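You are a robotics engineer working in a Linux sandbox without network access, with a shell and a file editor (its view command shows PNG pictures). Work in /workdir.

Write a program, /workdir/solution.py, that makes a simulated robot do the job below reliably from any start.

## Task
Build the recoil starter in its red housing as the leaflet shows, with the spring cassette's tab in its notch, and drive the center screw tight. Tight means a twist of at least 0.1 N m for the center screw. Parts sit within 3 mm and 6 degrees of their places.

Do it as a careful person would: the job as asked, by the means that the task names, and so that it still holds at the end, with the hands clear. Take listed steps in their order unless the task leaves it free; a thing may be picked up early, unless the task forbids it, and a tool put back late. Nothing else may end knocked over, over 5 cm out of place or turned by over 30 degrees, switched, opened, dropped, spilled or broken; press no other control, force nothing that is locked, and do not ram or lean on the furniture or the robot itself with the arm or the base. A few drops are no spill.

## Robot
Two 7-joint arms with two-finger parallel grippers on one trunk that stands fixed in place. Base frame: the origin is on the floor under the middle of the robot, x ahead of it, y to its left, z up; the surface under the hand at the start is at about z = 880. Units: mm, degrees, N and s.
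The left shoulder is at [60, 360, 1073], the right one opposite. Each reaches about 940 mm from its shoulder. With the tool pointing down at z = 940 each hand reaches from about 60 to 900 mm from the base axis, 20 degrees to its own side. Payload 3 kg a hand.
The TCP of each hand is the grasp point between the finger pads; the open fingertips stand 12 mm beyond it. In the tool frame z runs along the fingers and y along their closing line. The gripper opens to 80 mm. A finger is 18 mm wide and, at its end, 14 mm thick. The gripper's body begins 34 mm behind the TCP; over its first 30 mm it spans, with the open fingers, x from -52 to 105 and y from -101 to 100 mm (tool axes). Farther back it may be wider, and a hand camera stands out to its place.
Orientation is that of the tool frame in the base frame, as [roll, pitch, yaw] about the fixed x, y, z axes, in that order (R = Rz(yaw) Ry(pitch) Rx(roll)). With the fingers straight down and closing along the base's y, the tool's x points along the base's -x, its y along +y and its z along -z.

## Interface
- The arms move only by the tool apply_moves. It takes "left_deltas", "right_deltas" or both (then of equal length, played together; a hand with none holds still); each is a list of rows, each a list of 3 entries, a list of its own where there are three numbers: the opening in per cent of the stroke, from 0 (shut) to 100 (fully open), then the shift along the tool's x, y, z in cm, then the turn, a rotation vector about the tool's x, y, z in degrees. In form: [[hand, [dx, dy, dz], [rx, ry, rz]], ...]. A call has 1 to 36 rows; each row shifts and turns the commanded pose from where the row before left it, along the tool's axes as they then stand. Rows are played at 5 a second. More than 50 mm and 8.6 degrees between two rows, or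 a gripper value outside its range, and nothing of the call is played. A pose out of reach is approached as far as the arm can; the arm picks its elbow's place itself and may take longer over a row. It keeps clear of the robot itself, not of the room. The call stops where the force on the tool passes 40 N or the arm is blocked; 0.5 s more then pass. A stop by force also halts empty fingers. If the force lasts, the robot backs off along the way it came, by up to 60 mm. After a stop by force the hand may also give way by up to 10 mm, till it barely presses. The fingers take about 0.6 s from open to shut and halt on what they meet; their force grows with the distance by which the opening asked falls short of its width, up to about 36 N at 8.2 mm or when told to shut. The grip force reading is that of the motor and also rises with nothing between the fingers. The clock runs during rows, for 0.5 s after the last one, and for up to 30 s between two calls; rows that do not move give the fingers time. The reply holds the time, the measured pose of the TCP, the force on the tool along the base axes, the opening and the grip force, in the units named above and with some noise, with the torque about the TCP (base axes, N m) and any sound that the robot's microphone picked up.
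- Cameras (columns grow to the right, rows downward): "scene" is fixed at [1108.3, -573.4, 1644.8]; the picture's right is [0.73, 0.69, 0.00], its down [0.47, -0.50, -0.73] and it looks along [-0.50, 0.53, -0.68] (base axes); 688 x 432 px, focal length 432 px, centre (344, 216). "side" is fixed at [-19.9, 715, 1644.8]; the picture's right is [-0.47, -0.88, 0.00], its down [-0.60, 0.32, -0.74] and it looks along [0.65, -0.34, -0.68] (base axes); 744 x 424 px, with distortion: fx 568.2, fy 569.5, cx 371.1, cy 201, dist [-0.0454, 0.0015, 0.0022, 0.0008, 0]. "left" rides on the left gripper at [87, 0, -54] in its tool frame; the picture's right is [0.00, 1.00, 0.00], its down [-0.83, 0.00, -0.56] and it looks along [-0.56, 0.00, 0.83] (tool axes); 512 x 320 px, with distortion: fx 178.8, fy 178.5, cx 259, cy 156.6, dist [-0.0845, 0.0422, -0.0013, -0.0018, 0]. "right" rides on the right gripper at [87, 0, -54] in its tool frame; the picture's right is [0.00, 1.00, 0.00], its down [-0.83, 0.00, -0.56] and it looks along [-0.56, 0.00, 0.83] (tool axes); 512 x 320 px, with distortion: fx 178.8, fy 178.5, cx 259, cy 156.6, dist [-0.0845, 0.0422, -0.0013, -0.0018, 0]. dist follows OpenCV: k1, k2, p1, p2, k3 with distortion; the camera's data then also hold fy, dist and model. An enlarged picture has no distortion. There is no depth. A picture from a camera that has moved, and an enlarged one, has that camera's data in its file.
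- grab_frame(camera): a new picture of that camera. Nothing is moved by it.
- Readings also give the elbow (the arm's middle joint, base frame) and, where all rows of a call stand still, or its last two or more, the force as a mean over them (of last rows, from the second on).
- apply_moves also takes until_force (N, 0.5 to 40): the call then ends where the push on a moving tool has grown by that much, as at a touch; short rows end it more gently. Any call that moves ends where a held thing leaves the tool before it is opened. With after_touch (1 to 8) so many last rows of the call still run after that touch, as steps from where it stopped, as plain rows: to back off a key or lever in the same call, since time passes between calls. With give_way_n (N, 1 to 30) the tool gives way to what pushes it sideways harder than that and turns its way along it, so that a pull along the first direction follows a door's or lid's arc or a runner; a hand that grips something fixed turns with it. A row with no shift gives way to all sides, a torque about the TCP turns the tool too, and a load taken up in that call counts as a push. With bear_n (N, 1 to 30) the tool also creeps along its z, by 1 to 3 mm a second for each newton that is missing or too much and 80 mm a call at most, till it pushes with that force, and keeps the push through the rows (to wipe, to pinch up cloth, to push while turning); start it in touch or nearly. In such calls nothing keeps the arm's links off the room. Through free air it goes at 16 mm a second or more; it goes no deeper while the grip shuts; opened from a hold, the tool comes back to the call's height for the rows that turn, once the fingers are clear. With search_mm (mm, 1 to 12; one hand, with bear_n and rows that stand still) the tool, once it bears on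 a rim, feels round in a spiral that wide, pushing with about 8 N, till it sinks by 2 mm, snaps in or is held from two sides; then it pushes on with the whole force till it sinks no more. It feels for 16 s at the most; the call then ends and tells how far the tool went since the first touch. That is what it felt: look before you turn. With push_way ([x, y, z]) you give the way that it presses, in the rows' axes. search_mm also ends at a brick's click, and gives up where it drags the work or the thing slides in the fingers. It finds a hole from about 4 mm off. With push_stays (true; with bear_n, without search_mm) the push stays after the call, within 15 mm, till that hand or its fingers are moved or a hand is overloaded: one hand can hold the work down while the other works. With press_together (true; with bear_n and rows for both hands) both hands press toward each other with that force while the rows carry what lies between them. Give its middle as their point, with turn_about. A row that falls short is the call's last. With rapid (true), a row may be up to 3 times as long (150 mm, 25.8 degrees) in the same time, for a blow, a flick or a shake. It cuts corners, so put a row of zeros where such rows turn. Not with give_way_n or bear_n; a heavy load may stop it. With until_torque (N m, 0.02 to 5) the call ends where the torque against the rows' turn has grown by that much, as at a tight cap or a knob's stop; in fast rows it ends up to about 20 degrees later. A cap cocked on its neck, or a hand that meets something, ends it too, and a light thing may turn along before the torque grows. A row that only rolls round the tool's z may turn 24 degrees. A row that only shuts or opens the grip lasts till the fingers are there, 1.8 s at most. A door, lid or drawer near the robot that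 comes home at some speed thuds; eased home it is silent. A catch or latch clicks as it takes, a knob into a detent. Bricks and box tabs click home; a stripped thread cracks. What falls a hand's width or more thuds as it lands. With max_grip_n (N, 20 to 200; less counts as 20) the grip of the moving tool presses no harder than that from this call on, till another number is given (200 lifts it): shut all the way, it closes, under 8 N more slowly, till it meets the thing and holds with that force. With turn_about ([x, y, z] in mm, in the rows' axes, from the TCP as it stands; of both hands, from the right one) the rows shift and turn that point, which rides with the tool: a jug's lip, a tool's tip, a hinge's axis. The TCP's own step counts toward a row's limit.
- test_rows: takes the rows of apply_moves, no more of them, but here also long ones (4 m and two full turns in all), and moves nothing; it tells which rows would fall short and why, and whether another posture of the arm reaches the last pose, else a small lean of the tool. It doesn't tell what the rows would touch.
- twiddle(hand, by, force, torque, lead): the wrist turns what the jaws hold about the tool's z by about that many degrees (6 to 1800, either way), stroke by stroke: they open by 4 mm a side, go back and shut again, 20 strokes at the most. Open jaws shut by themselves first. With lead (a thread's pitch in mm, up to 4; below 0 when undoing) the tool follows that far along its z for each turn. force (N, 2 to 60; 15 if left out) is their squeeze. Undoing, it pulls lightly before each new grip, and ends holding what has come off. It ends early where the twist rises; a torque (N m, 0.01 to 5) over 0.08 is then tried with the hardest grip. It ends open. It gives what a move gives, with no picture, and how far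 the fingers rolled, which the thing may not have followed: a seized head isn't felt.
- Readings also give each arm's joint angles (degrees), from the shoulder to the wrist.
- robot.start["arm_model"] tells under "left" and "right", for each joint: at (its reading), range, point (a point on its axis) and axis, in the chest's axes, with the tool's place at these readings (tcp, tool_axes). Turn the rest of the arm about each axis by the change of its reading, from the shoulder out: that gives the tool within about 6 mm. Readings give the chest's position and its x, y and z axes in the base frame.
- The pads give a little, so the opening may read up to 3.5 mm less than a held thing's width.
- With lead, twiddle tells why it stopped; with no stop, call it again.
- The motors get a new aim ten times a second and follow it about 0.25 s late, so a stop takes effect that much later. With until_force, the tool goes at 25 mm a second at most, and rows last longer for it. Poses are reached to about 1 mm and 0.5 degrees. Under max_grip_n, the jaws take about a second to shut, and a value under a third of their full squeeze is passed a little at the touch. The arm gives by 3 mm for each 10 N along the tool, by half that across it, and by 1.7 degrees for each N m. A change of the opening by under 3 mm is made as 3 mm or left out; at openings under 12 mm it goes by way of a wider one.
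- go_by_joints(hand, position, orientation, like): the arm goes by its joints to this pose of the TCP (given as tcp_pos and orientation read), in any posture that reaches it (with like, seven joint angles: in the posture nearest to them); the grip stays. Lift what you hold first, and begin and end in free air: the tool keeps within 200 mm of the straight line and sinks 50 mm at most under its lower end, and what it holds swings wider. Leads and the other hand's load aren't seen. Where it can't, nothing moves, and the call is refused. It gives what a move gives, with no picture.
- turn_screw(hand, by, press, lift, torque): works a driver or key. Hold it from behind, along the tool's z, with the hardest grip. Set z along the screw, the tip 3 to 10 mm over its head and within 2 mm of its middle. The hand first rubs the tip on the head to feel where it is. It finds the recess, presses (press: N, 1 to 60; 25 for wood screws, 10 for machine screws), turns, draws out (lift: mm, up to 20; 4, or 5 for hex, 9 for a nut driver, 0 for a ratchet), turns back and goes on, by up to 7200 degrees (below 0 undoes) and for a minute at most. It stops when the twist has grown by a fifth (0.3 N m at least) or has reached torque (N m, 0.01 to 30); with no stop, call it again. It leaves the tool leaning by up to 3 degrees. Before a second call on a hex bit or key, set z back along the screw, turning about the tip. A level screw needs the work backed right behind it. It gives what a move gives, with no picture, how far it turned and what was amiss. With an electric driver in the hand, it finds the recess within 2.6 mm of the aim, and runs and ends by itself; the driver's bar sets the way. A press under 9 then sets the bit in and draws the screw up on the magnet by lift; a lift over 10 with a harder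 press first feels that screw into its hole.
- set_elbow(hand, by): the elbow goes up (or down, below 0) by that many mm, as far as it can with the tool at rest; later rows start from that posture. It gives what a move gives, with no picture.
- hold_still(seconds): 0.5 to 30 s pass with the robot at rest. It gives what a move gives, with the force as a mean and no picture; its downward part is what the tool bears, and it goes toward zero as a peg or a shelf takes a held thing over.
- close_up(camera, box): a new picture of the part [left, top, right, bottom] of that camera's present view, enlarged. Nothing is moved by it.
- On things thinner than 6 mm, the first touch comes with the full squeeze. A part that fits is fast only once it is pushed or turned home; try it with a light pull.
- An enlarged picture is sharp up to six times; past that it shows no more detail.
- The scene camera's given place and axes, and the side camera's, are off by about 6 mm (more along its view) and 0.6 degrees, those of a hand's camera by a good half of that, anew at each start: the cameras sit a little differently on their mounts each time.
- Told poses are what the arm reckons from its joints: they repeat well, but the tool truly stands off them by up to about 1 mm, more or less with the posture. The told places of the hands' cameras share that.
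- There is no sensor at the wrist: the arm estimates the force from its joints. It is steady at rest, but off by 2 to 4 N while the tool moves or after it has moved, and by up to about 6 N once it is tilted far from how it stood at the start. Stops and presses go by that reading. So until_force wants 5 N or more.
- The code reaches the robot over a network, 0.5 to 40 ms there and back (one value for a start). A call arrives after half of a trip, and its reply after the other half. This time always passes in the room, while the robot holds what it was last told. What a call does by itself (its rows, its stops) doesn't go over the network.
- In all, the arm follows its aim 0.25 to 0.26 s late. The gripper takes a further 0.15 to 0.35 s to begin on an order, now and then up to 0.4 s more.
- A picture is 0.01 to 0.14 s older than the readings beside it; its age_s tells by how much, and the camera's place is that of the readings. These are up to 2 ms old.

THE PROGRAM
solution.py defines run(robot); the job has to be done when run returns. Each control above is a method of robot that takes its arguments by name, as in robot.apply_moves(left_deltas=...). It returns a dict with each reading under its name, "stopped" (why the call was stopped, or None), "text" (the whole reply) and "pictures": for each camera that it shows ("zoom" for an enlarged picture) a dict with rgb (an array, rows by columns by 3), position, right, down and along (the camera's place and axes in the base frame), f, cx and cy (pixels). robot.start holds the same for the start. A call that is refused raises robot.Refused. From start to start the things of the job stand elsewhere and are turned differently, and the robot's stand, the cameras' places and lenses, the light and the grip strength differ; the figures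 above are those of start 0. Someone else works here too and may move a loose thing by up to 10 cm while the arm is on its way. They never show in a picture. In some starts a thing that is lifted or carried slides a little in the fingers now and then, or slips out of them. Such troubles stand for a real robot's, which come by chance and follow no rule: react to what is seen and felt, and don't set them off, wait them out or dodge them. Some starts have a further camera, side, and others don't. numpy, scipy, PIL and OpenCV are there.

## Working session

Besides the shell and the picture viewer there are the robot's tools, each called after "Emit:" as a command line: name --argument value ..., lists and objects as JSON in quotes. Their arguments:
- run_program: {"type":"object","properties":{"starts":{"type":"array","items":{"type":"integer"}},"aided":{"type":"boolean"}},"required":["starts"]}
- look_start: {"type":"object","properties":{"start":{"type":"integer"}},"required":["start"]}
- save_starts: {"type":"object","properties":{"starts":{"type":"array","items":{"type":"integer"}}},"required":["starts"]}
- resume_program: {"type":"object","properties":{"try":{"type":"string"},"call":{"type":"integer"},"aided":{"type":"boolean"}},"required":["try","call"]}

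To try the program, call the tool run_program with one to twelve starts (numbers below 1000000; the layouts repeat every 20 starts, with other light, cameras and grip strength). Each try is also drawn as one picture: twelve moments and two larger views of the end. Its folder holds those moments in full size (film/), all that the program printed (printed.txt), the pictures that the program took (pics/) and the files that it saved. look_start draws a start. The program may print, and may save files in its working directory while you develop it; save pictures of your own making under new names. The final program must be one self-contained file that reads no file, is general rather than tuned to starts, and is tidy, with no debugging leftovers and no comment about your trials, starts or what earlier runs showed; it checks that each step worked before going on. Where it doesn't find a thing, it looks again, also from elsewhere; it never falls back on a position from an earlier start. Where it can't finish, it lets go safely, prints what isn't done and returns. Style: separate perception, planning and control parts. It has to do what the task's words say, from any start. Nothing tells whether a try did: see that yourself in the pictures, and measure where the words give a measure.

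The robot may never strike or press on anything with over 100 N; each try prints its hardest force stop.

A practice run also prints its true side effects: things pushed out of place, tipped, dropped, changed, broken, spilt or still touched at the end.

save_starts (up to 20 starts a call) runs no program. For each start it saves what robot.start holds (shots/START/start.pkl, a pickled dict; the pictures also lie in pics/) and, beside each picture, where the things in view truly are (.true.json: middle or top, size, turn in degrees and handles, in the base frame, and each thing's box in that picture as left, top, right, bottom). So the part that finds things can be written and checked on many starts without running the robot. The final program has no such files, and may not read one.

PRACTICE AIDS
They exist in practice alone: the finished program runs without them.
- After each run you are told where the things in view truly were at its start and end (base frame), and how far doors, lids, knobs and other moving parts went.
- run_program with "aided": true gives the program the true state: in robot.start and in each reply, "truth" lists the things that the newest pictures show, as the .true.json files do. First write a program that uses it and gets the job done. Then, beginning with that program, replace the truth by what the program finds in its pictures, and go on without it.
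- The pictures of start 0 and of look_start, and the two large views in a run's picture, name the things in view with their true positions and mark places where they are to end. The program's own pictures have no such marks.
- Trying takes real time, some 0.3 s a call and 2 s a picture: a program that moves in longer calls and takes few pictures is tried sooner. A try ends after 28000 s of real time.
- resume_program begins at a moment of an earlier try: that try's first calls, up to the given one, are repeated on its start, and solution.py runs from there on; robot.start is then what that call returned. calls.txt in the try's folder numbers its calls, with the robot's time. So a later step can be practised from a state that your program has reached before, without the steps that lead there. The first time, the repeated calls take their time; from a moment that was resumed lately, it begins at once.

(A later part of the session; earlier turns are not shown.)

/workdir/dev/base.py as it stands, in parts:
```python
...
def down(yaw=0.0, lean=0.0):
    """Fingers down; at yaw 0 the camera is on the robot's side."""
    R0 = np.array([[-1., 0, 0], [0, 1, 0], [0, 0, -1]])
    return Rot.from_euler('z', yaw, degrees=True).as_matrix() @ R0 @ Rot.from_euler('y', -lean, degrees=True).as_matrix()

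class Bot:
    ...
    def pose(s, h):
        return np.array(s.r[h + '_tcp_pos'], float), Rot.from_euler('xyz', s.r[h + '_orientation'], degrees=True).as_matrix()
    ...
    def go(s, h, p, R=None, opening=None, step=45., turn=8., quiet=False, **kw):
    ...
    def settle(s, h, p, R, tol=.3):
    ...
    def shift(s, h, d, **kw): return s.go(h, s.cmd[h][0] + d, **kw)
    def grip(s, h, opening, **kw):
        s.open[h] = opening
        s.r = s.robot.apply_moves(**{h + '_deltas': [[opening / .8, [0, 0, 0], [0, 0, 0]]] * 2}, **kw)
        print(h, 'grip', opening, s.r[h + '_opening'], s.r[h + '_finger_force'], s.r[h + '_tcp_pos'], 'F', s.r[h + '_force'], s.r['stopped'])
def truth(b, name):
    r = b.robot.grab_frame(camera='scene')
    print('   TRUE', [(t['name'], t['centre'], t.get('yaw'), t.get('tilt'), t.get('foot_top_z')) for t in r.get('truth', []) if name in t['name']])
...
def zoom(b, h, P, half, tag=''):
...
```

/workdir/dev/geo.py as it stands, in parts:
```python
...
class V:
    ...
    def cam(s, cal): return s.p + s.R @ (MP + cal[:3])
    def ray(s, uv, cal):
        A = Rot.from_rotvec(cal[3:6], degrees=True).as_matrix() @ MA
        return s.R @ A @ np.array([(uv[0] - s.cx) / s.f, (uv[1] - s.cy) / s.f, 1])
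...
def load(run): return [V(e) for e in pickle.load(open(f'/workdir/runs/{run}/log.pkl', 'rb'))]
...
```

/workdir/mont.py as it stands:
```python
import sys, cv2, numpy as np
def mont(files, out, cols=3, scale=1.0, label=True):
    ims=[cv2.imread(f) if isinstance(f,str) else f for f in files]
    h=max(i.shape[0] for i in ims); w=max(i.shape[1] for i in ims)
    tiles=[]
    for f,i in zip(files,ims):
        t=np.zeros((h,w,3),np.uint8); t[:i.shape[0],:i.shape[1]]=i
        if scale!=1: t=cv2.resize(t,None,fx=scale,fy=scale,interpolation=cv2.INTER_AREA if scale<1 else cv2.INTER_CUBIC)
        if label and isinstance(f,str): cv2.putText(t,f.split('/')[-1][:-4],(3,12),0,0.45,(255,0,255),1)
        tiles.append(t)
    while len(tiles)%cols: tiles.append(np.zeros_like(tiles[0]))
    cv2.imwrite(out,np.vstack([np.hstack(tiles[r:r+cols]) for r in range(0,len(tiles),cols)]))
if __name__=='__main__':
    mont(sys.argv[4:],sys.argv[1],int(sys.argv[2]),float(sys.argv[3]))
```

View /tmp/m.png

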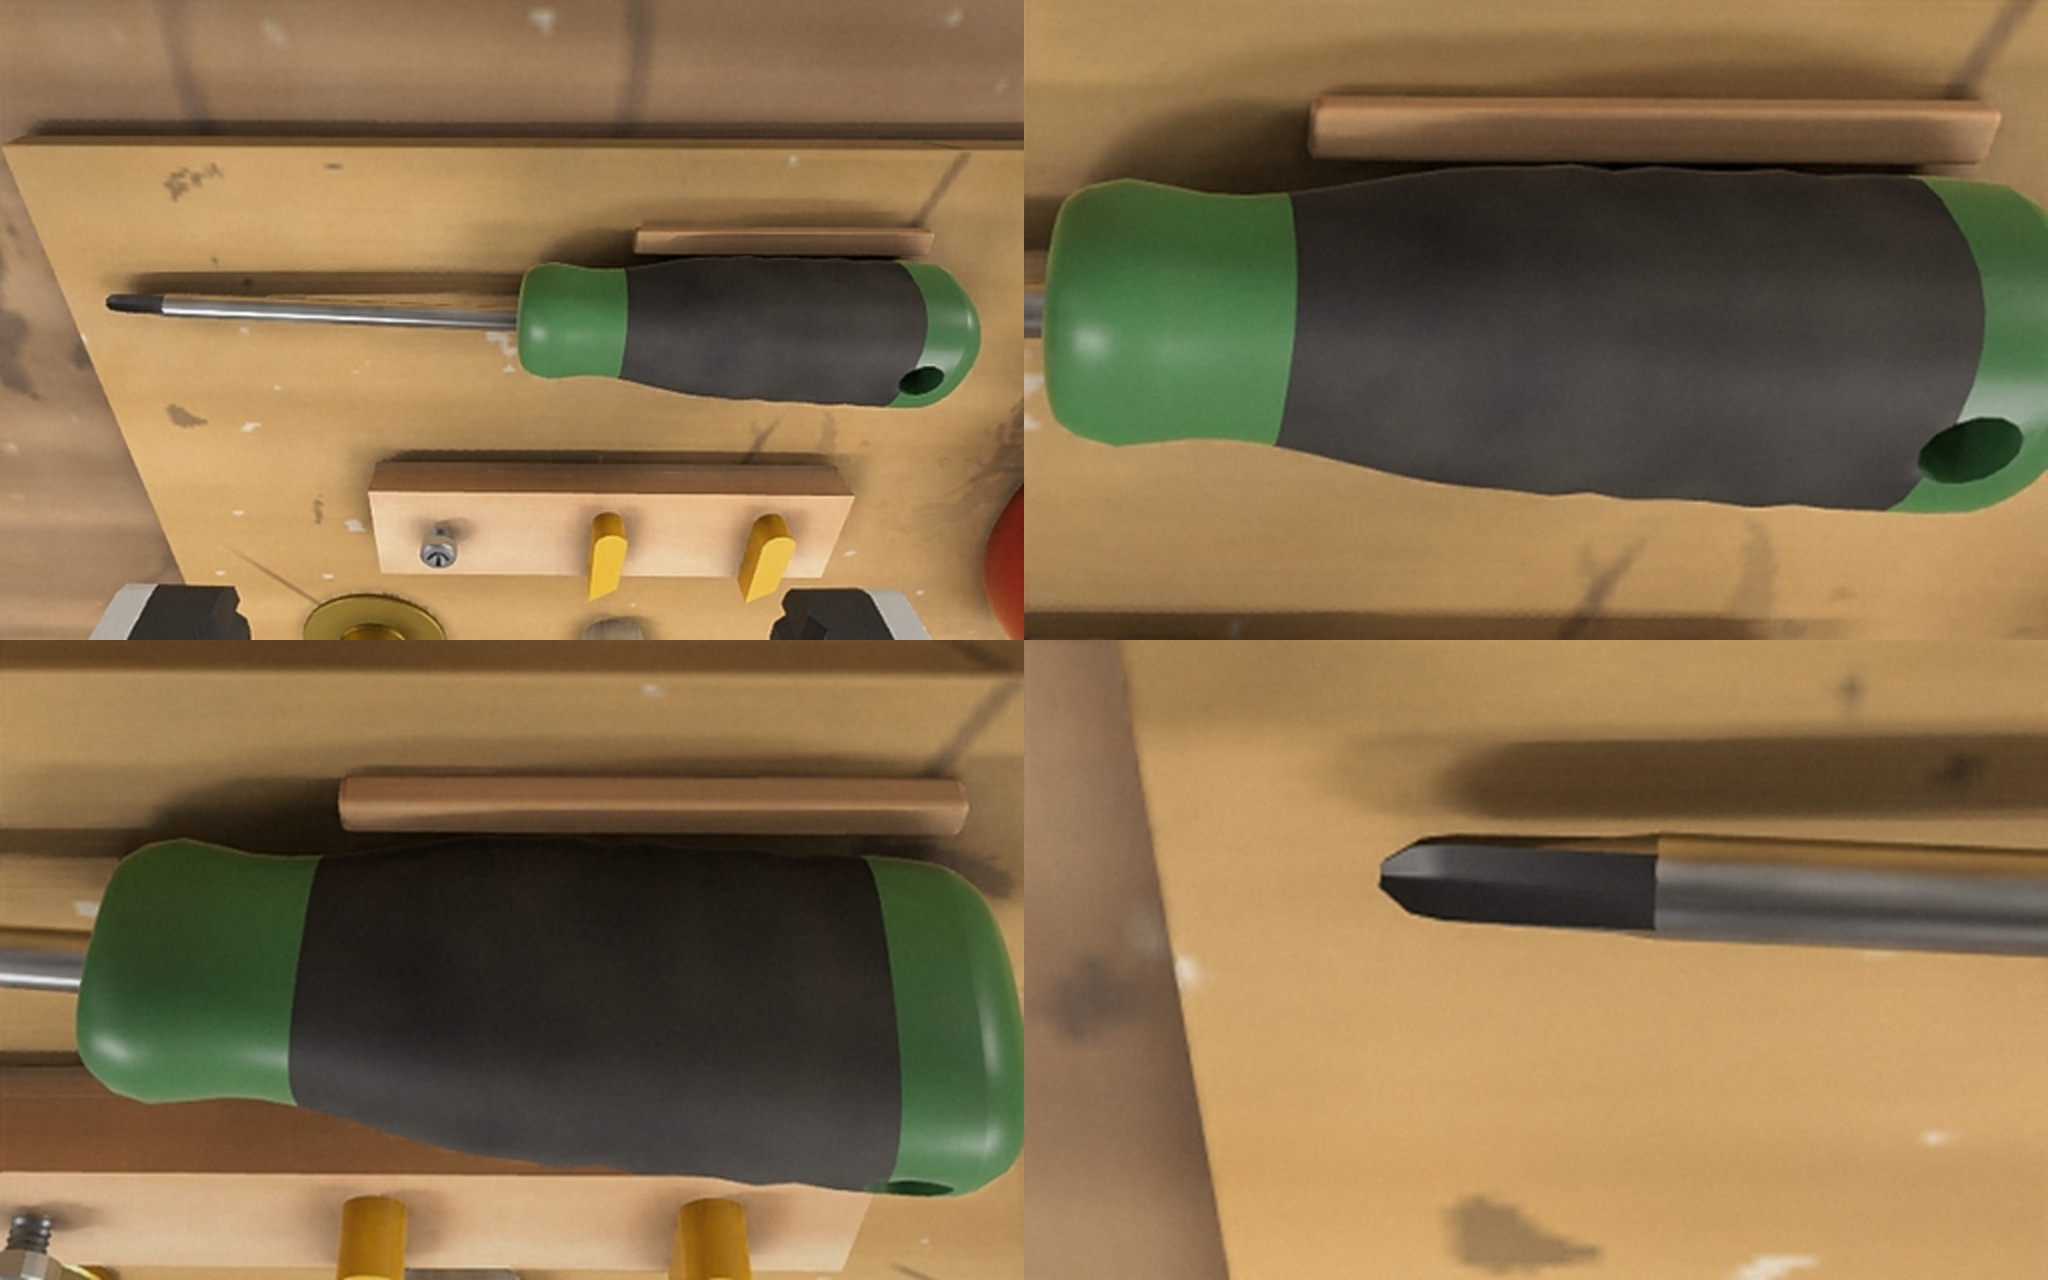

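```bash
cd /workdir; cat > dev/e9.py <<'EOF'
def say(r): print('   |', ' / '.join(l for l in r['text'].split('\n') if not l.startswith(('left_', 'chest', 'right_elbow'))))
def run(robot):
    b = Bot(robot); h = 'right'
    b.shift(h, [0, 0, 40], step=15)
    b.go(h, [700, -150, 1020], down(90), opening=52)
    R = down(90, -40); G = np.array([694, -180, 908.5])
    b.go(h, G + [0, 0, 50], R)
    b.settle(h, G + [0, 0, 35], R)
    zoom(b, h, [694, -230, 900], 70, 'before')
    b.shift(h, [0, 0, -35], step=5, until_force=8)
    zoom(b, h, [694, -180, 908], 35, 'around')
    b.grip(h, 0)
    zoom(b, h, [694, -180, 908], 35, 'shut')
    truth(b, 'screwdriver')
    b.shift(h, [0, 0, 20], step=4)
    zoom(b, h, [694, -180, 928], 35, 'lifted')
    truth(b, 'screwdriver')
    b.go(h, [694, -180, 1000], step=15)
    b.go(h, [694, -160, 1150], down(90, 47), step=15, turn=5)
    truth(b, 'screwdriver')
    b.go(h, [768, -20, 1140], down(90, 47), step=15, turn=5); print(b.r['right_joint angles'])
    truth(b, 'screwdriver')
    S = np.array([768, -20, 956.])
    for az in (100, 160):
        u = np.array([np.cos(np.radians(az)), np.sin(np.radians(az)), 0])
        b.go('left', S + u * 150 + [0, 0, 70], down(az - 180, 15), opening=80)
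        zoom(b, 'left', S, 30, 'tip')
        robot.grab_frame(camera='left')
    b.r = robot.hold_still(seconds=.5)
EOF
cat dev/base.py dev/e9.py > solution.py
```

```text
(no output)
```

Emit:
resume_program --try "runs/009_start0" --call 192 --aided true

```text
start 0: the program ran to its end; ended at 396 s after 26 calls; force stops 0; side effects: wj rs driver is still touched; picture: runs/011_start0/film.png
truly, at the start (base frame, mm): spring cassette middle [785.0, 268.0, 894.0], turned -35.0 degrees; rope reel middle [768.0, 162.0, 902.0], turned -70.0 degrees; starter pawl middle [772.0, -172.0, 902.0], turned -90.0 degrees; starter pawl middle [772.0, -220.0, 902.0], turned -90.0 degrees; friction collar middle [838.0, -210.0, 894.0], turned -90.0 degrees; friction plate middle [840.0, -300.0, 894.0], turned -90.0 degrees; cross screwdriver middle [694.0, -248.0, 904.0], turned -90.0 degrees; starter housing middle [777.0, -1.0, 915.0], turned -90.0 degrees; starter job board middle [768.0, -20.0, 903.0], turned -90.0 degrees
truly, at the end (base frame, mm): rope reel middle [768.0, -19.0, 917.0], turned -90.0 degrees; starter pawl middle [770.0, -38.0, 927.0], turned -90.0 degrees; starter pawl middle [765.0, -1.0, 927.0], turned 90.0 degrees; friction collar middle [768.0, -20.0, 932.0], turned -77.0 degrees; friction plate middle [768.0, -20.0, 943.0], turned 117.0 degrees; center screw middle [768.0, -20.0, 943.0], turned -86.0 degrees; cross screwdriver middle [767.0, -19.0, 1072.0], turned -93.0 degrees; starter housing middle [777.0, -1.0, 915.0], turned -90.0 degrees; starter job board middle [768.0, -20.0, 903.0], turned -90.0 degrees; tire inflator pressure dial middle [922.0, 5.0, 940.0], turned to 0.0 degrees (shut 0.0, open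 120.0); tire inflator start button middle [929.0, -50.0, 928.0], slid to -0.0 (shut 0.0, open 4.0); tire inflator air chuck middle [990.0, -130.0, 1022.0], turned -90.0 degrees; tire inflator middle [988.0, -50.0, 961.0], turned -90.0 degrees; locks drawer middle [579.0, 0.0, 670.0], slid to 0.0 (shut 0.0, open 352.0); tire inflator hose middle [991.0, -254.0, 942.0]; tire inflator plug middle [1147.0, 0.0, 1080.0], turned -90.0 degrees
truly, parts that move: tire inflator pressure dial turns from 0 (shut) to 120 (open) degrees: 0 at the start, 0 to 0 on the way, 0 at the end; tire inflator start button slides from 0 (shut) to 4 (open) mm: -0 at the start, -0 to -0 on the way, -0 at the end; locks drawer slides from 0 (shut) to 352 (open) mm: 0 at the start, 0 to 0 on the way, 0 at the end; spanners drawer slides from 0 (shut) to 352 (open) mm: 0 at the start, 0 to 0 on the way, 0 at the end; measuring drawer slides from 0 (shut) to 352 (open) mm: 0 at the start, 0 to 0 on the way, 0 at the end
right go [ 767.6  -19.9 1001.7] err [-0.5  0.2  0.1] [0. 0. 0.] F [0.9, 0.6, -1.9] M [-0.03, 0.07, 0.08] o 17.2 None 
right go [ 700. -150. 1020.] err [ 0.  -0.4  0.4] [-0.2 -0.2 -0.3] F [0.1, 0.5, -1.4] M [-0.08, 0.06, 0.07] o 52.0 None 
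right go [ 694.  -180.   958.5] err [-0.4  0.5  0.8] [-0.1  0.1 -0.1] F [1.6, -2.3, -0.4] M [0.06, 0.06, -0.05] o 52.0 None 
right settled 1 [-0.2 -0.2  0.4] cmd-p [0.3 0.  0. ]
right go [ 694.3 -180.   908.5] err [0.1 0.4 0.7] [-0.1  0.2 -0.1] F [1.4, -1.8, 0.8] M [0.14, 0.02, 0.0] o 52.0 None 
right grip 0 33.0 36.1 [694.5, -179.6, 909.2] F [1.7, -1.7, 0.7] None
   TRUE [('cross screwdriver', [694.0, -248.0, 904.0], -90.0, 0, [889.0, 920.0])]
right go [ 694.3 -180.   928.5] err [-0.4  0.1  0.8] [-0.   0.2 -0.1] F [1.3, -1.8, -1.8] M [0.07, 0.14, -0.06] o 33.0 None 
   TRUE [('cross screwdriver', [694.0, -248.0, 924.0], -90.0, 0, [909.0, 940.0])]
right go [ 694. -180. 1000.] err [-0.6  0.   0.2] [-0.   0.2 -0. ] F [1.2, -1.3, -1.7] M [0.16, 0.08, -0.06] o 33.0 None 
right go [ 694. -160. 1150.] err [0.1 0.9 1.1] [-0.4 -0.1  0. ] F [1.2, 0.1, -4.7] M [0.4, 0.03, 0.3] o 33.0 None 
   TRUE [('cross screwdriver', [694.0, -159.0, 1082.0], -87.0, 87, [980.0, 1185.0])]
right go [ 768.  -20. 1140.] err [ 0.1 -0.2  0.4] [-0.5 -0.1 -0.1] F [0.5, -0.5, -3.6] M [0.31, 0.04, 0.08] o 33.0 None 
[2.7, 38.0, 22.4, 66.3, 33.4, 64.8, -82.4]
   TRUE [('cross screwdriver', [768.0, -20.0, 1072.0], -87.0, 87, [969.0, 1175.0])]
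left go [ 742.   127.7 1026. ] err [-0.6  2.   0.2] [-0.1 -0.3  0.3] F [0.0, -0.9, -0.6] M [0.0, -0.01, -0.05] o 80.1 None 
left go [ 627.    31.3 1026. ] err [-0.2  2.5 -0.3] [-0.1 -0.2  0.4] F [-0.5, 0.9, -0.5] M [-0.2, -0.05, -0.08] o 80.1 None
```

```bash
cd /workdir; ls runs/011_start0/pics | tail -24 | grep png| tr '\n' ' '; tail -3 runs/011_start0/calls.txt; python3 mont.py /tmp/m.png 3 1 $(ls runs/011_start0/pics/*zoom.png | tail -6) $(ls runs/011_start0/pics/*left.png | tail -2) runs/011_start0/film/11*
```

```text
235_zoom.png 237_zoom.png 239_zoom.png 240_scene.png 242_zoom.png 243_scene.png 246_scene.png 248_scene.png 250_zoom.png 251_left.png 253_zoom.png 254_left.png 216 395.3 s close_up
217 395.4 s grab_frame
218 396.4 s hold_still
```

View /tmp/m.png

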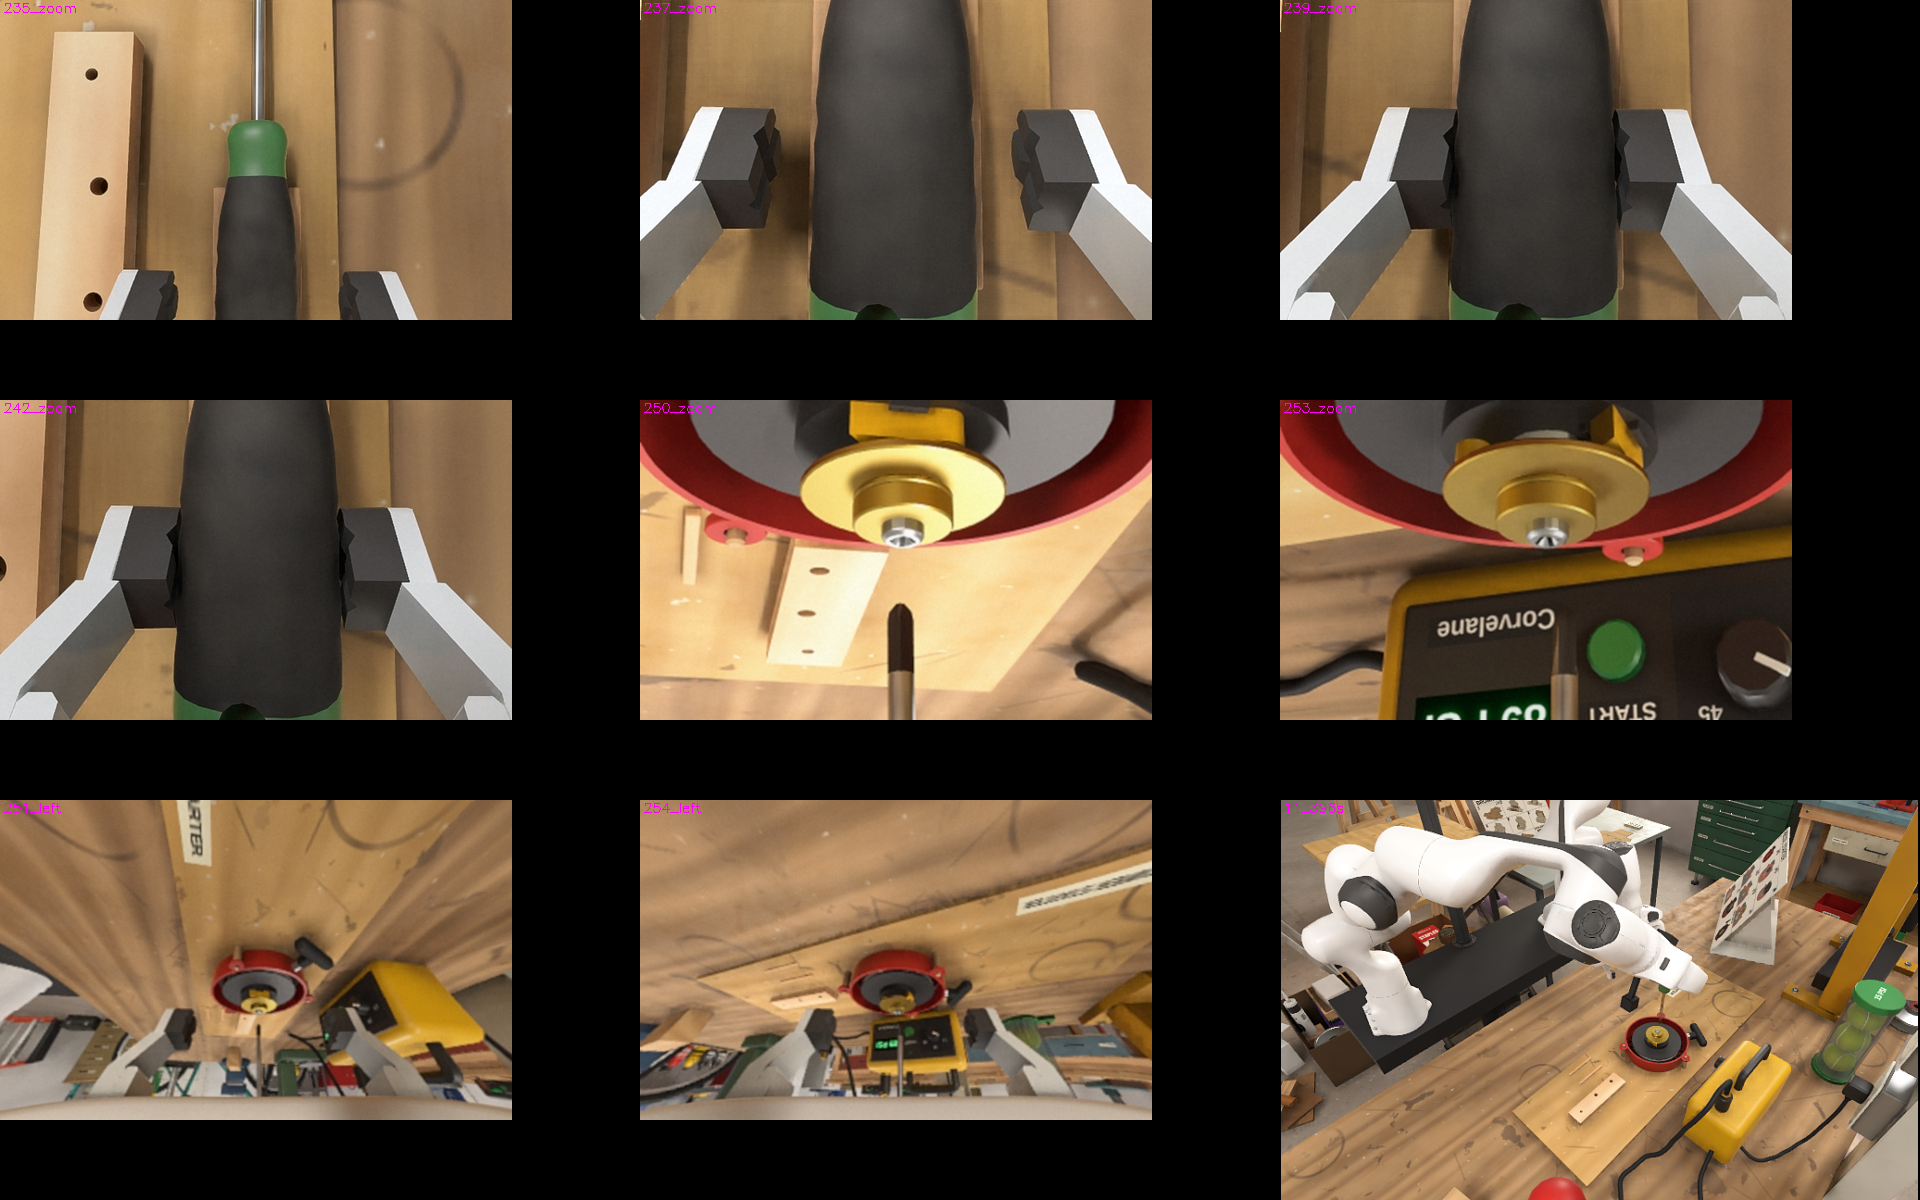

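```bash
cd /workdir; python3 - <<'EOF'
import sys; sys.path.insert(0,'dev')
from geo import *
Vs=load('011_start0'); cal=pickle.load(open('dev/cal0.pkl','rb')); c=cal['left']
def tri(obs):
    A=np.zeros((3,3)); b=np.zeros(3)
    for v,uv in obs:
        d=v.ray(uv,c); d/=np.linalg.norm(d); M=np.eye(3)-np.outer(d,d); A+=M; b+=M@v.cam(c)
    return np.linalg.solve(A,b)
a,b=Vs[-2:]
print(tri([(a,(262.5,141)),(b,(269,141))]), tri([(a,(260,203)),(b,(281,208))]), tri([(a,(261,271)),(b,(284,275))]))
cv2.imwrite('/tmp/m.png',np.hstack([cv2.resize(v.rgb[100:,180:360,::-1],None,fx=4,fy=4,interpolation=cv2.INTER_CUBIC) for v in (a,b)]))
EOF
```

```text
[767.76 -20.11 951.17] [766.47 -16.47 968.39] [766.48 -15.88 983.82]
```

View /tmp/m.png

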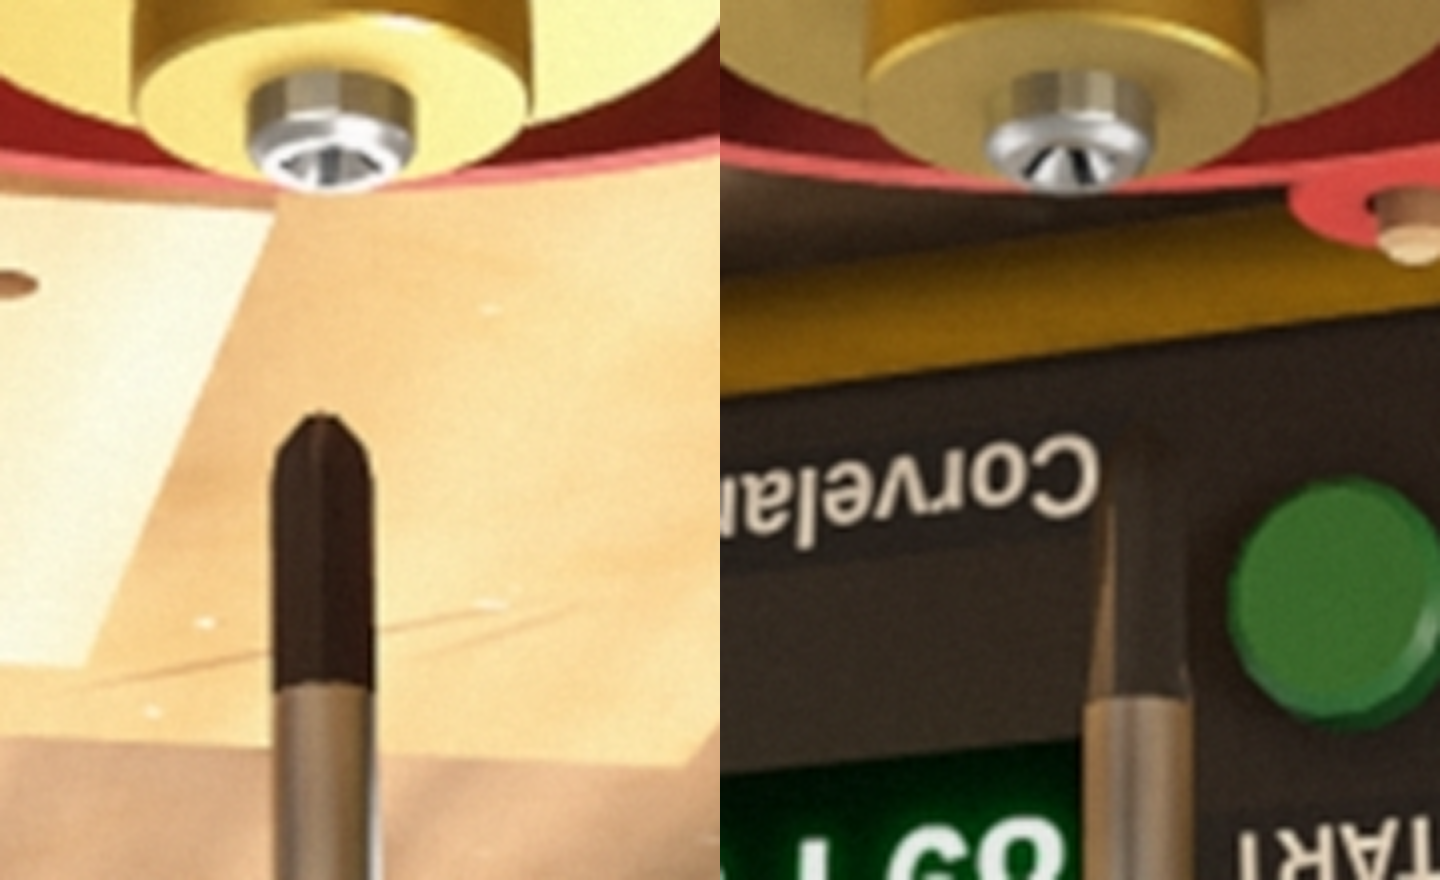

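```bash
cd /workdir; cat > dev/e10.py <<'EOF'
def tr(b, cam='left'):
    r = b.robot.grab_frame(camera=cam)
    return [(t['name'][:9], t['centre'], t.get('yaw'), t.get('tilt')) for t in r.get('truth', []) if 'screw' in t['name'] or 'housing' in t['name']]
def run(robot):
    b = Bot(robot); h = 'right'; b.open[h] = 0
    S = np.array([768, -20, 956.]); az = 100
    u = np.array([np.cos(np.radians(az)), np.sin(np.radians(az)), 0])
    b.go('left', S + u * 200 + [0, 0, 70], down(az - 180, 15), opening=80)
    p, R = b.pose(h); tip = R.T @ (np.array([766.5, -16.5, 968.4]) - p); way = R.T @ [0, 0, -1.]
    print(tip, way)
    b.settle(h, p + [1.3, -3.6, -12], R)
    zoom(b, 'left', S, 20, 'tip')
    b.shift(h, [0, 0, -10], step=1, until_force=6)
    zoom(b, 'left', S, 20, 'tip')
    for k in range(22):
        rows = [[0, [0, 0, 0], list(way * 1.5 * (k > 0))]] * 4 + [[0, [0, 0, 0], [0, 0, 0]]] * 3
        b.r = r = robot.apply_moves(right_deltas=rows, turn_about=list(tip), bear_n=10, push_way=list(way))
        p, R = b.pose(h)
        print(k, 'yaw', np.degrees(np.arctan2(R[1, 2], R[0, 2])).round(1), 'tip', (p + R @ tip).round(1), 'F', r['right_force'], 'M', r['right_moment'], r['stopped'], r.get('sound', ''), r['right_opening'], r['right_joint angles'])
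        print('      ', tr(b))
        if k % 3 == 0: zoom(b, 'left', S, 20, 'tip')
    print(r['text'])
EOF
cat dev/base.py dev/e10.py > solution.py
```

```text
(no output)
```

Emit:
resume_program --try "runs/011_start0" --call 218 --aided true

```text
start 0: the program ran to its end; ended at 448 s after 61 calls; force stops 0; side effects: wj rs driver is still touched; picture: runs/012_start0/film.png
truly, at the start (base frame, mm): spring cassette middle [785.0, 268.0, 894.0], turned -35.0 degrees; rope reel middle [768.0, 162.0, 902.0], turned -70.0 degrees; starter pawl middle [772.0, -172.0, 902.0], turned -90.0 degrees; starter pawl middle [772.0, -220.0, 902.0], turned -90.0 degrees; friction collar middle [838.0, -210.0, 894.0], turned -90.0 degrees; friction plate middle [840.0, -300.0, 894.0], turned -90.0 degrees; cross screwdriver middle [694.0, -248.0, 904.0], turned -90.0 degrees; starter housing middle [777.0, -1.0, 915.0], turned -90.0 degrees; starter job board middle [768.0, -20.0, 903.0], turned -90.0 degrees
truly, at the end (base frame, mm): rope reel middle [768.0, -19.0, 917.0], turned -91.0 degrees; starter pawl middle [766.0, 0.0, 927.0], turned 90.0 degrees; friction plate middle [768.0, -20.0, 943.0], turned 113.0 degrees; center screw middle [768.0, -20.0, 943.0], turned -178.0 degrees; cross screwdriver middle [766.0, -20.0, 1051.0], turned 165.0 degrees; starter housing middle [777.0, -1.0, 915.0], turned -91.0 degrees; starter job board middle [768.0, -20.0, 903.0], turned -90.0 degrees; tire inflator pressure dial middle [922.0, 5.0, 940.0], turned to 0.0 degrees (shut 0.0, open 120.0); tire inflator start button middle [929.0, -50.0, 928.0], slid to -0.0 (shut 0.0, open 4.0); tire inflator air chuck middle [990.0, -130.0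, 1022.0], turned -90.0 degrees; tire inflator middle [988.0, -50.0, 961.0], turned -90.0 degrees; tennis ball middle [1100.0, 220.0, 1059.0], turned -170.0 degrees; tennis ball middle [1100.0, 220.0, 992.0], turned 140.0 degrees; tire inflator hose middle [991.0, -254.0, 942.0]; ball pressurizer middle [1100.0, 240.0, 989.0], turned 90.0 degrees; ball pressurizer cap middle [1100.0, 220.0, 1107.0], turned 90.0 degrees
truly, parts that move: tire inflator pressure dial turns from 0 (shut) to 120 (open) degrees: 0 at the start, 0 to 0 on the way, 0 at the end; tire inflator start button slides from 0 (shut) to 4 (open) mm: -0 at the start, -0 to -0 on the way, -0 at the end; locks drawer slides from 0 (shut) to 352 (open) mm: 0 at the start, 0 to 0 on the way, 0 at the end; spanners drawer slides from 0 (shut) to 352 (open) mm: 0 at the start, 0 to 0 on the way, 0 at the end; measuring drawer slides from 0 (shut) to 352 (open) mm: 0 at the start, 0 to 0 on the way, 0 at the end
21.5, 37.6]
       [('center sc', [768.0, -20.0, 943.0], -167.0, 0), ('cross scr', [764.0, -20.0, 1051.0], -180.0, 87), ('starter h', [777.0, -1.0, 915.0], -90.0, 0)]
17 yaw -10.0 tip [769.4 -19.8 947.7] F [-1.4, -4.6, 8.7] M [-0.12, -0.29, 1.58] None  33.0 [74.3, 39.3, -57.5, 92.0, 1.3, 26.3, 44.2]
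       [('center sc', [768.0, -20.0, 943.0], -172.0, 0), ('cross scr', [764.0, -19.0, 1051.0], 178.0, 87), ('starter h', [777.0, -1.0, 915.0], -90.0, 0)]
18 yaw -15.6 tip [769.9 -19.6 947.5] F [0.2, -4.3, 9.8] M [-0.1, -0.32, 1.63] None  33.3 [75.9, 42.3, -60.4, 89.5, 1.2, 31.0, 50.1]
       [('center sc', [768.0, -20.0, 943.0], -176.0, 0), ('cross scr', [764.0, -19.0, 1051.0], 175.0, 87), ('starter h', [777.0, -1.0, 915.0], -90.0, 0)]
19 yaw -21.8 tip [770.4 -19.7 947.4] F [-0.1, -4.9, 9.2] M [0.02, -0.19, 1.31] None  33.3 [76.5, 45.6, -62.5, 85.9, 1.4, 37.1, 56.1]
       [('center sc', [768.0, -20.0, 943.0], -178.0, 0), ('cross scr', [764.0, -19.0, 1051.0], 170.0, 87), ('starter h', [777.0, -1.0, 915.0], -90.0, 0)]
20 yaw -28.2 tip [769.4 -18.3 947.2] F [-0.2, -2.7, 8.8] M [0.19, -0.04, 1.08] None  33.3 [75.9, 48.5, -63.6, 81.2, 1.9, 44.2, 61.5]
       [('center sc', [768.0, -20.0, 943.0], -178.0, 0), ('cross scr', [765.0, -19.0, 1051.0], 169.0, 86), ('starter h', [777.0, -1.0, 915.0], -91.0, 0)]
21 yaw -30.5 tip [771.  -19.2 947.2] F [0.6, -3.6, 9.7] M [0.03, -0.27, 0.94] None  33.0 [60.3, 37.2, -38.2, 78.1, -26.4, 50.0, 77.8]
       [('center sc', [768.0, -20.0, 943.0], -178.0, 0), ('cross scr', [766.0, -20.0, 1051.0], 165.0, 86), ('starter h', [777.0, -1.0, 915.0], -91.0, 0)]
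time_s: 448.0
left_tcp_pos: [732.8, 177.1, 1026.5]
left_orientation: [179.8, 14.7, 100.2]
left_force: [-0.1, -0.1, 0.1]
left_moment: [-0.09, -0.03, -0.1]
left_opening: 80.1
left_finger_force: 0.0
left_joint angles: [2.9, 25.7, 11.2, 92.1, 10.3, 57.1, -72.2]
left_elbow: [269.0, 333.0, 1323.1]
right_tcp_pos: [763.8, -17.1, 1119.1]
right_orientation: [179.0, 48.1, 148.2]
right_force: [0.6, -3.6, 9.7]
right_moment: [0.03, -0.27, 0.94]
right_opening: 33.0
right_finger_force: 36.1
right_joint angles: [60.3, 37.2, -38.2, 78.1, -26.4, 50.0, 77.8]
right_elbow: [223.9, -174.9, 1285.9]
right hand out of reach, approached as far as the arm can: row 2 (row 2: the arm would meet the robot's body; short by 0.0 mm and 1.0 degrees)
right joints allow a turn about the tool's z of: [70.0, -290.0]
chest position: [-0.3, -0.2, 1073.0]
chest axes: [[1.0, 0.0, 0.0002], [0.0, 1.0, 0.0], [-0.0002, 0.0, 1.0]]
```

```bash
cd /workdir; cut -c1-200 runs/012_start0/printed.txt | head -42;  python3 mont.py /tmp/m.png 4 1 $(ls runs/012_start0/pics/*zoom.png | tail -10) runs/012_start0/film/11*
```

```text
left go [ 733.3  177.  1026. ] err [-0.3  0.4  0.3] [ 0.2 -0.1 -0.1] F [0.2, -0.5, 0.8] M [0.04, -0.01, -0.06] o 80.1 None 
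[ 1.23130664e+02 -1.19968815e-01  1.20151052e+02] [ 0.73016228 -0.00477011  0.68325712]
right settled 4 [-0.2 -0.2  0.5] cmd-p [-0.4 -0.1  0. ]
right go [ 768.1  -23.8 1118.4] err [ 0.4 -0.2  2.1] [-0.3 -0.3 -0.1] F [1.5, -0.8, 0.3] M [0.03, 0.06, 0.24] o 33.0 None 
0 yaw 90.1 tip [768.5 -20.9 948. ] F [-0.2, -1.2, 8.7] M [0.08, 0.31, 0.1] None  33.0 [1.9, 38.4, 22.7, 68.6, 34.1, 63.1, -84.3]
       [('center sc', [768.0, -20.0, 943.0], -85.0, 0), ('cross scr', [769.0, -24.0, 1051.0], -92.0, 87), ('starter h', [777.0, -1.0, 915.0], -90.0, 0)]
1 yaw 83.8 tip [768.7 -20.4 947.9] F [0.1, -1.7, 8.7] M [0.29, 0.15, 0.21] None  33.0 [1.9, 34.6, 22.5, 75.3, 36.4, 55.7, -82.4]
       [('center sc', [768.0, -20.0, 943.0], -85.0, 0), ('cross scr', [768.0, -24.0, 1051.0], -89.0, 87), ('starter h', [777.0, -1.0, 915.0], -90.0, 0)]
2 yaw 78.1 tip [768.7 -20.1 948. ] F [0.1, -0.9, 9.3] M [0.42, 0.09, 0.21] None  33.0 [2.5, 31.9, 22.0, 80.0, 37.9, 49.5, -79.5]
       [('center sc', [768.0, -20.0, 943.0], -86.0, 0), ('cross scr', [767.0, -24.0, 1051.0], -95.0, 87), ('starter h', [777.0, -1.0, 915.0], -90.0, 0)]
3 yaw 71.8 tip [768.8 -19.9 947.9] F [-0.4, -0.9, 8.6] M [0.16, 0.04, 0.27] None  33.0 [3.9, 29.7, 21.1, 83.9, 38.6, 43.1, -75.6]
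       [('center sc', [768.0, -20.0, 943.0], -92.0, 0), ('cross scr', [767.0, -24.0, 1051.0], -102.0, 87), ('starter h', [777.0, -1.0, 915.0], -90.0, 0)]
4 yaw 66.2 tip [768.8 -20.  948.1] F [0.1, -1.5, 10.5] M [0.04, 0.15, 0.42] None  33.0 [5.6, 28.0, 20.0, 86.8, 38.5, 37.6, -71.0]
       [('center sc', [768.0, -20.0, 943.0], -97.0, 0), ('cross scr', [767.0, -23.0, 1051.0], -109.0, 87), ('starter h', [777.0, -1.0, 915.0], -90.0, 0)]
5 yaw 60.1 tip [768.7 -20.  947.9] F [-0.6, -1.1, 9.2] M [0.26, 0.0, 0.5] None  33.0 [7.4, 26.4, 18.9, 90.1, 38.8, 31.6, -66.6]
       [('center sc', [768.0, -20.0, 943.0], -103.0, 0), ('cross scr', [766.0, -24.0, 1051.0], -113.0, 87), ('starter h', [777.0, -1.0, 915.0], -90.0, 0)]
6 yaw 54.3 tip [768.8 -19.8 948. ] F [-0.8, -1.4, 10.1] M [0.3, 0.01, 0.5] None  33.0 [9.9, 25.2, 17.1, 92.5, 37.7, 26.1, -60.9]
       [('center sc', [768.0, -20.0, 943.0], -109.0, 0), ('cross scr', [766.0, -23.0, 1051.0], -117.0, 87), ('starter h', [777.0, -1.0, 915.0], -90.0, 0)]
7 yaw 48.4 tip [768.9 -19.8 948. ] F [-1.1, -2.0, 8.9] M [0.17, -0.13, 0.5] None  33.0 [13.3, 24.3, 14.1, 94.5, 35.2, 21.2, -53.4]
       [('center sc', [768.0, -20.0, 943.0], -115.0, 0), ('cross scr', [765.0, -23.0, 1051.0], -123.0, 87), ('starter h', [777.0, -1.0, 915.0], -90.0, 0)]
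8 yaw 42.6 tip [769. -20. 948.] F [-1.5, -3.2, 9.7] M [0.28, 0.07, 0.78] None  33.0 [17.5, 23.7, 10.1, 96.1, 31.9, 17.1, -44.9]
       [('center sc', [768.0, -20.0, 943.0], -121.0, 0), ('cross scr', [765.0, -23.0, 1051.0], -132.0, 87), ('starter h', [777.0, -1.0, 915.0], -90.0, 0)]
9 yaw 37.1 tip [768.5 -20.1 948. ] F [-1.1, -2.8, 8.1] M [0.1, 0.05, 0.69] None  33.0 [22.9, 23.3, 4.3, 97.4, 27.3, 13.8, -34.8]
       [('center sc', [768.0, -20.0, 943.0], -127.0, 0), ('cross scr', [765.0, -23.0, 1051.0], -140.0, 87), ('starter h', [777.0, -1.0, 915.0], -90.0, 0)]
10 yaw 30.9 tip [768.7 -20.3 948. ] F [-1.2, -3.5, 8.6] M [0.02, -0.04, 0.77] None  33.0 [30.5, 23.4, -4.2, 98.2, 21.1, 11.9, -22.6]
       [('center sc', [768.0, -20.0, 943.0], -132.0, 0), ('cross scr', [765.0, -22.0, 1051.0], -144.0, 87), ('starter h', [777.0, -1.0, 915.0], -90.0, 0)]
11 yaw 24.6 tip [768.3 -20.3 947.9] F [-1.1, -3.7, 9.7] M [0.02, 0.07, 0.91] None  33.0 [39.4, 23.9, -14.3, 99.0, 14.8, 10.4, -10.0]
       [('center sc', [768.0, -20.0, 943.0], -138.0, 0), ('cross scr', [764.0, -22.0, 1051.0], -143.0, 87), ('starter h', [777.0, -1.0, 915.0], -90.0, 0)]
12 yaw 19.0 tip [768.6 -20.  947.8] F [-1.9, -5.0, 7.9] M [0.12, -0.17, 1.12] None  33.0 [48.0, 25.1, -24.3, 99.3, 10.1, 10.2, 1.8]
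       [('center sc', [768.0, -20.0, 943.0], -144.0, 0), ('cross scr', [763.0, -22.0, 1051.0], -155.0, 87), ('starter h', [777.0, -1.0, 915.0], -90.0, 0)]
13 yaw 13.3 tip [768.3 -20.2 947.8] F [-2.1, -4.4, 9.5] M [-0.05, -0.01, 1.21] None  33.0 [56.1, 27.1, -33.8, 98.8, 6.3, 11.7, 12.4]
       [('center sc', [768.0, -20.0, 943.0], -150.0, 0), ('cross scr', [763.0, -21.0, 1051.0], -161.0, 87), ('starter h', [777.0, -1.0, 915.0], -90.0, 0)]
14 yaw 8.0 tip [768.3 -20.1 947.8] F [-2.3, -4.1, 9.5] M [0.07, -0.09, 1.24] None  33.0 [62.4, 29.5, -41.6, 98.0, 3.9, 13.9, 21.6]
       [('center sc', [768.0, -20.0, 943.0], -155.0, 0), ('cross scr', [763.0, -21.0, 1051.0], -171.0, 87), ('starter h', [777.0, -1.0, 915.0], -90.0, 0)]
15 yaw 1.6 tip [768.2 -19.6 947.7] F [-1.9, -4.2, 8.9] M [-0.02, -0.29, 1.24] None  33.0 [68.0, 32.8, -48.6, 96.2, 2.4, 17.8, 30.4]
       [('center sc', [768.0, -20.0, 943.0], -161.0, 0), ('cross scr', [764.0, -20.0, 1051.0], -174.0, 87), ('starter h', [777.0, -1.0, 915.0], -90.0, 0)]
16 yaw -4.0 tip [768.9 -19.5 947.7] F [-1.0, -4.6, 9.4] M [0.06, 0.03, 1.38] None  33.0 [71.7, 35.9, -53.6, 94.5, 1.7, 21.5, 37.6]
       [('center sc', [768.0, -20.0, 943.0], -167.0, 0), ('cross scr', [764.0, -20.0, 1051.0], -180.0, 87), ('starter h', [777.0, -1.0, 915.0], -90.0, 0)]
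17 yaw -10.0 tip [769.4 -19.8 947.7] F [-1.4, -4.6, 8.7] M [-0.12, -0.29, 1.58] None  33.0 [74.3, 39.3, -57.5, 92.0, 1.3, 26.3, 44.2]
       [('center sc', [768.0, -20.0, 943.0], -172.0, 0), ('cross scr', [764.0, -19.0, 1051.0], 178.0, 87), ('starter h', [777.0, -1.0, 915.0], -90.0, 0)]
18 yaw -15.6 tip [769.9 -19.6 947.5] F [0.2, -4.3, 9.8] M [-0.1, -0.32, 1.63] None  33.3 [75.9, 42.3, -60.4, 89.5, 1.2, 31.0, 50.1]
       [('center sc', [768.0, -20.0, 943.0], -176.0, 0), ('cross scr', [764.0, -19.0, 1051.0], 175.0, 87), ('starter h', [777.0, -1.0, 915.0], -90.0, 0)]
```

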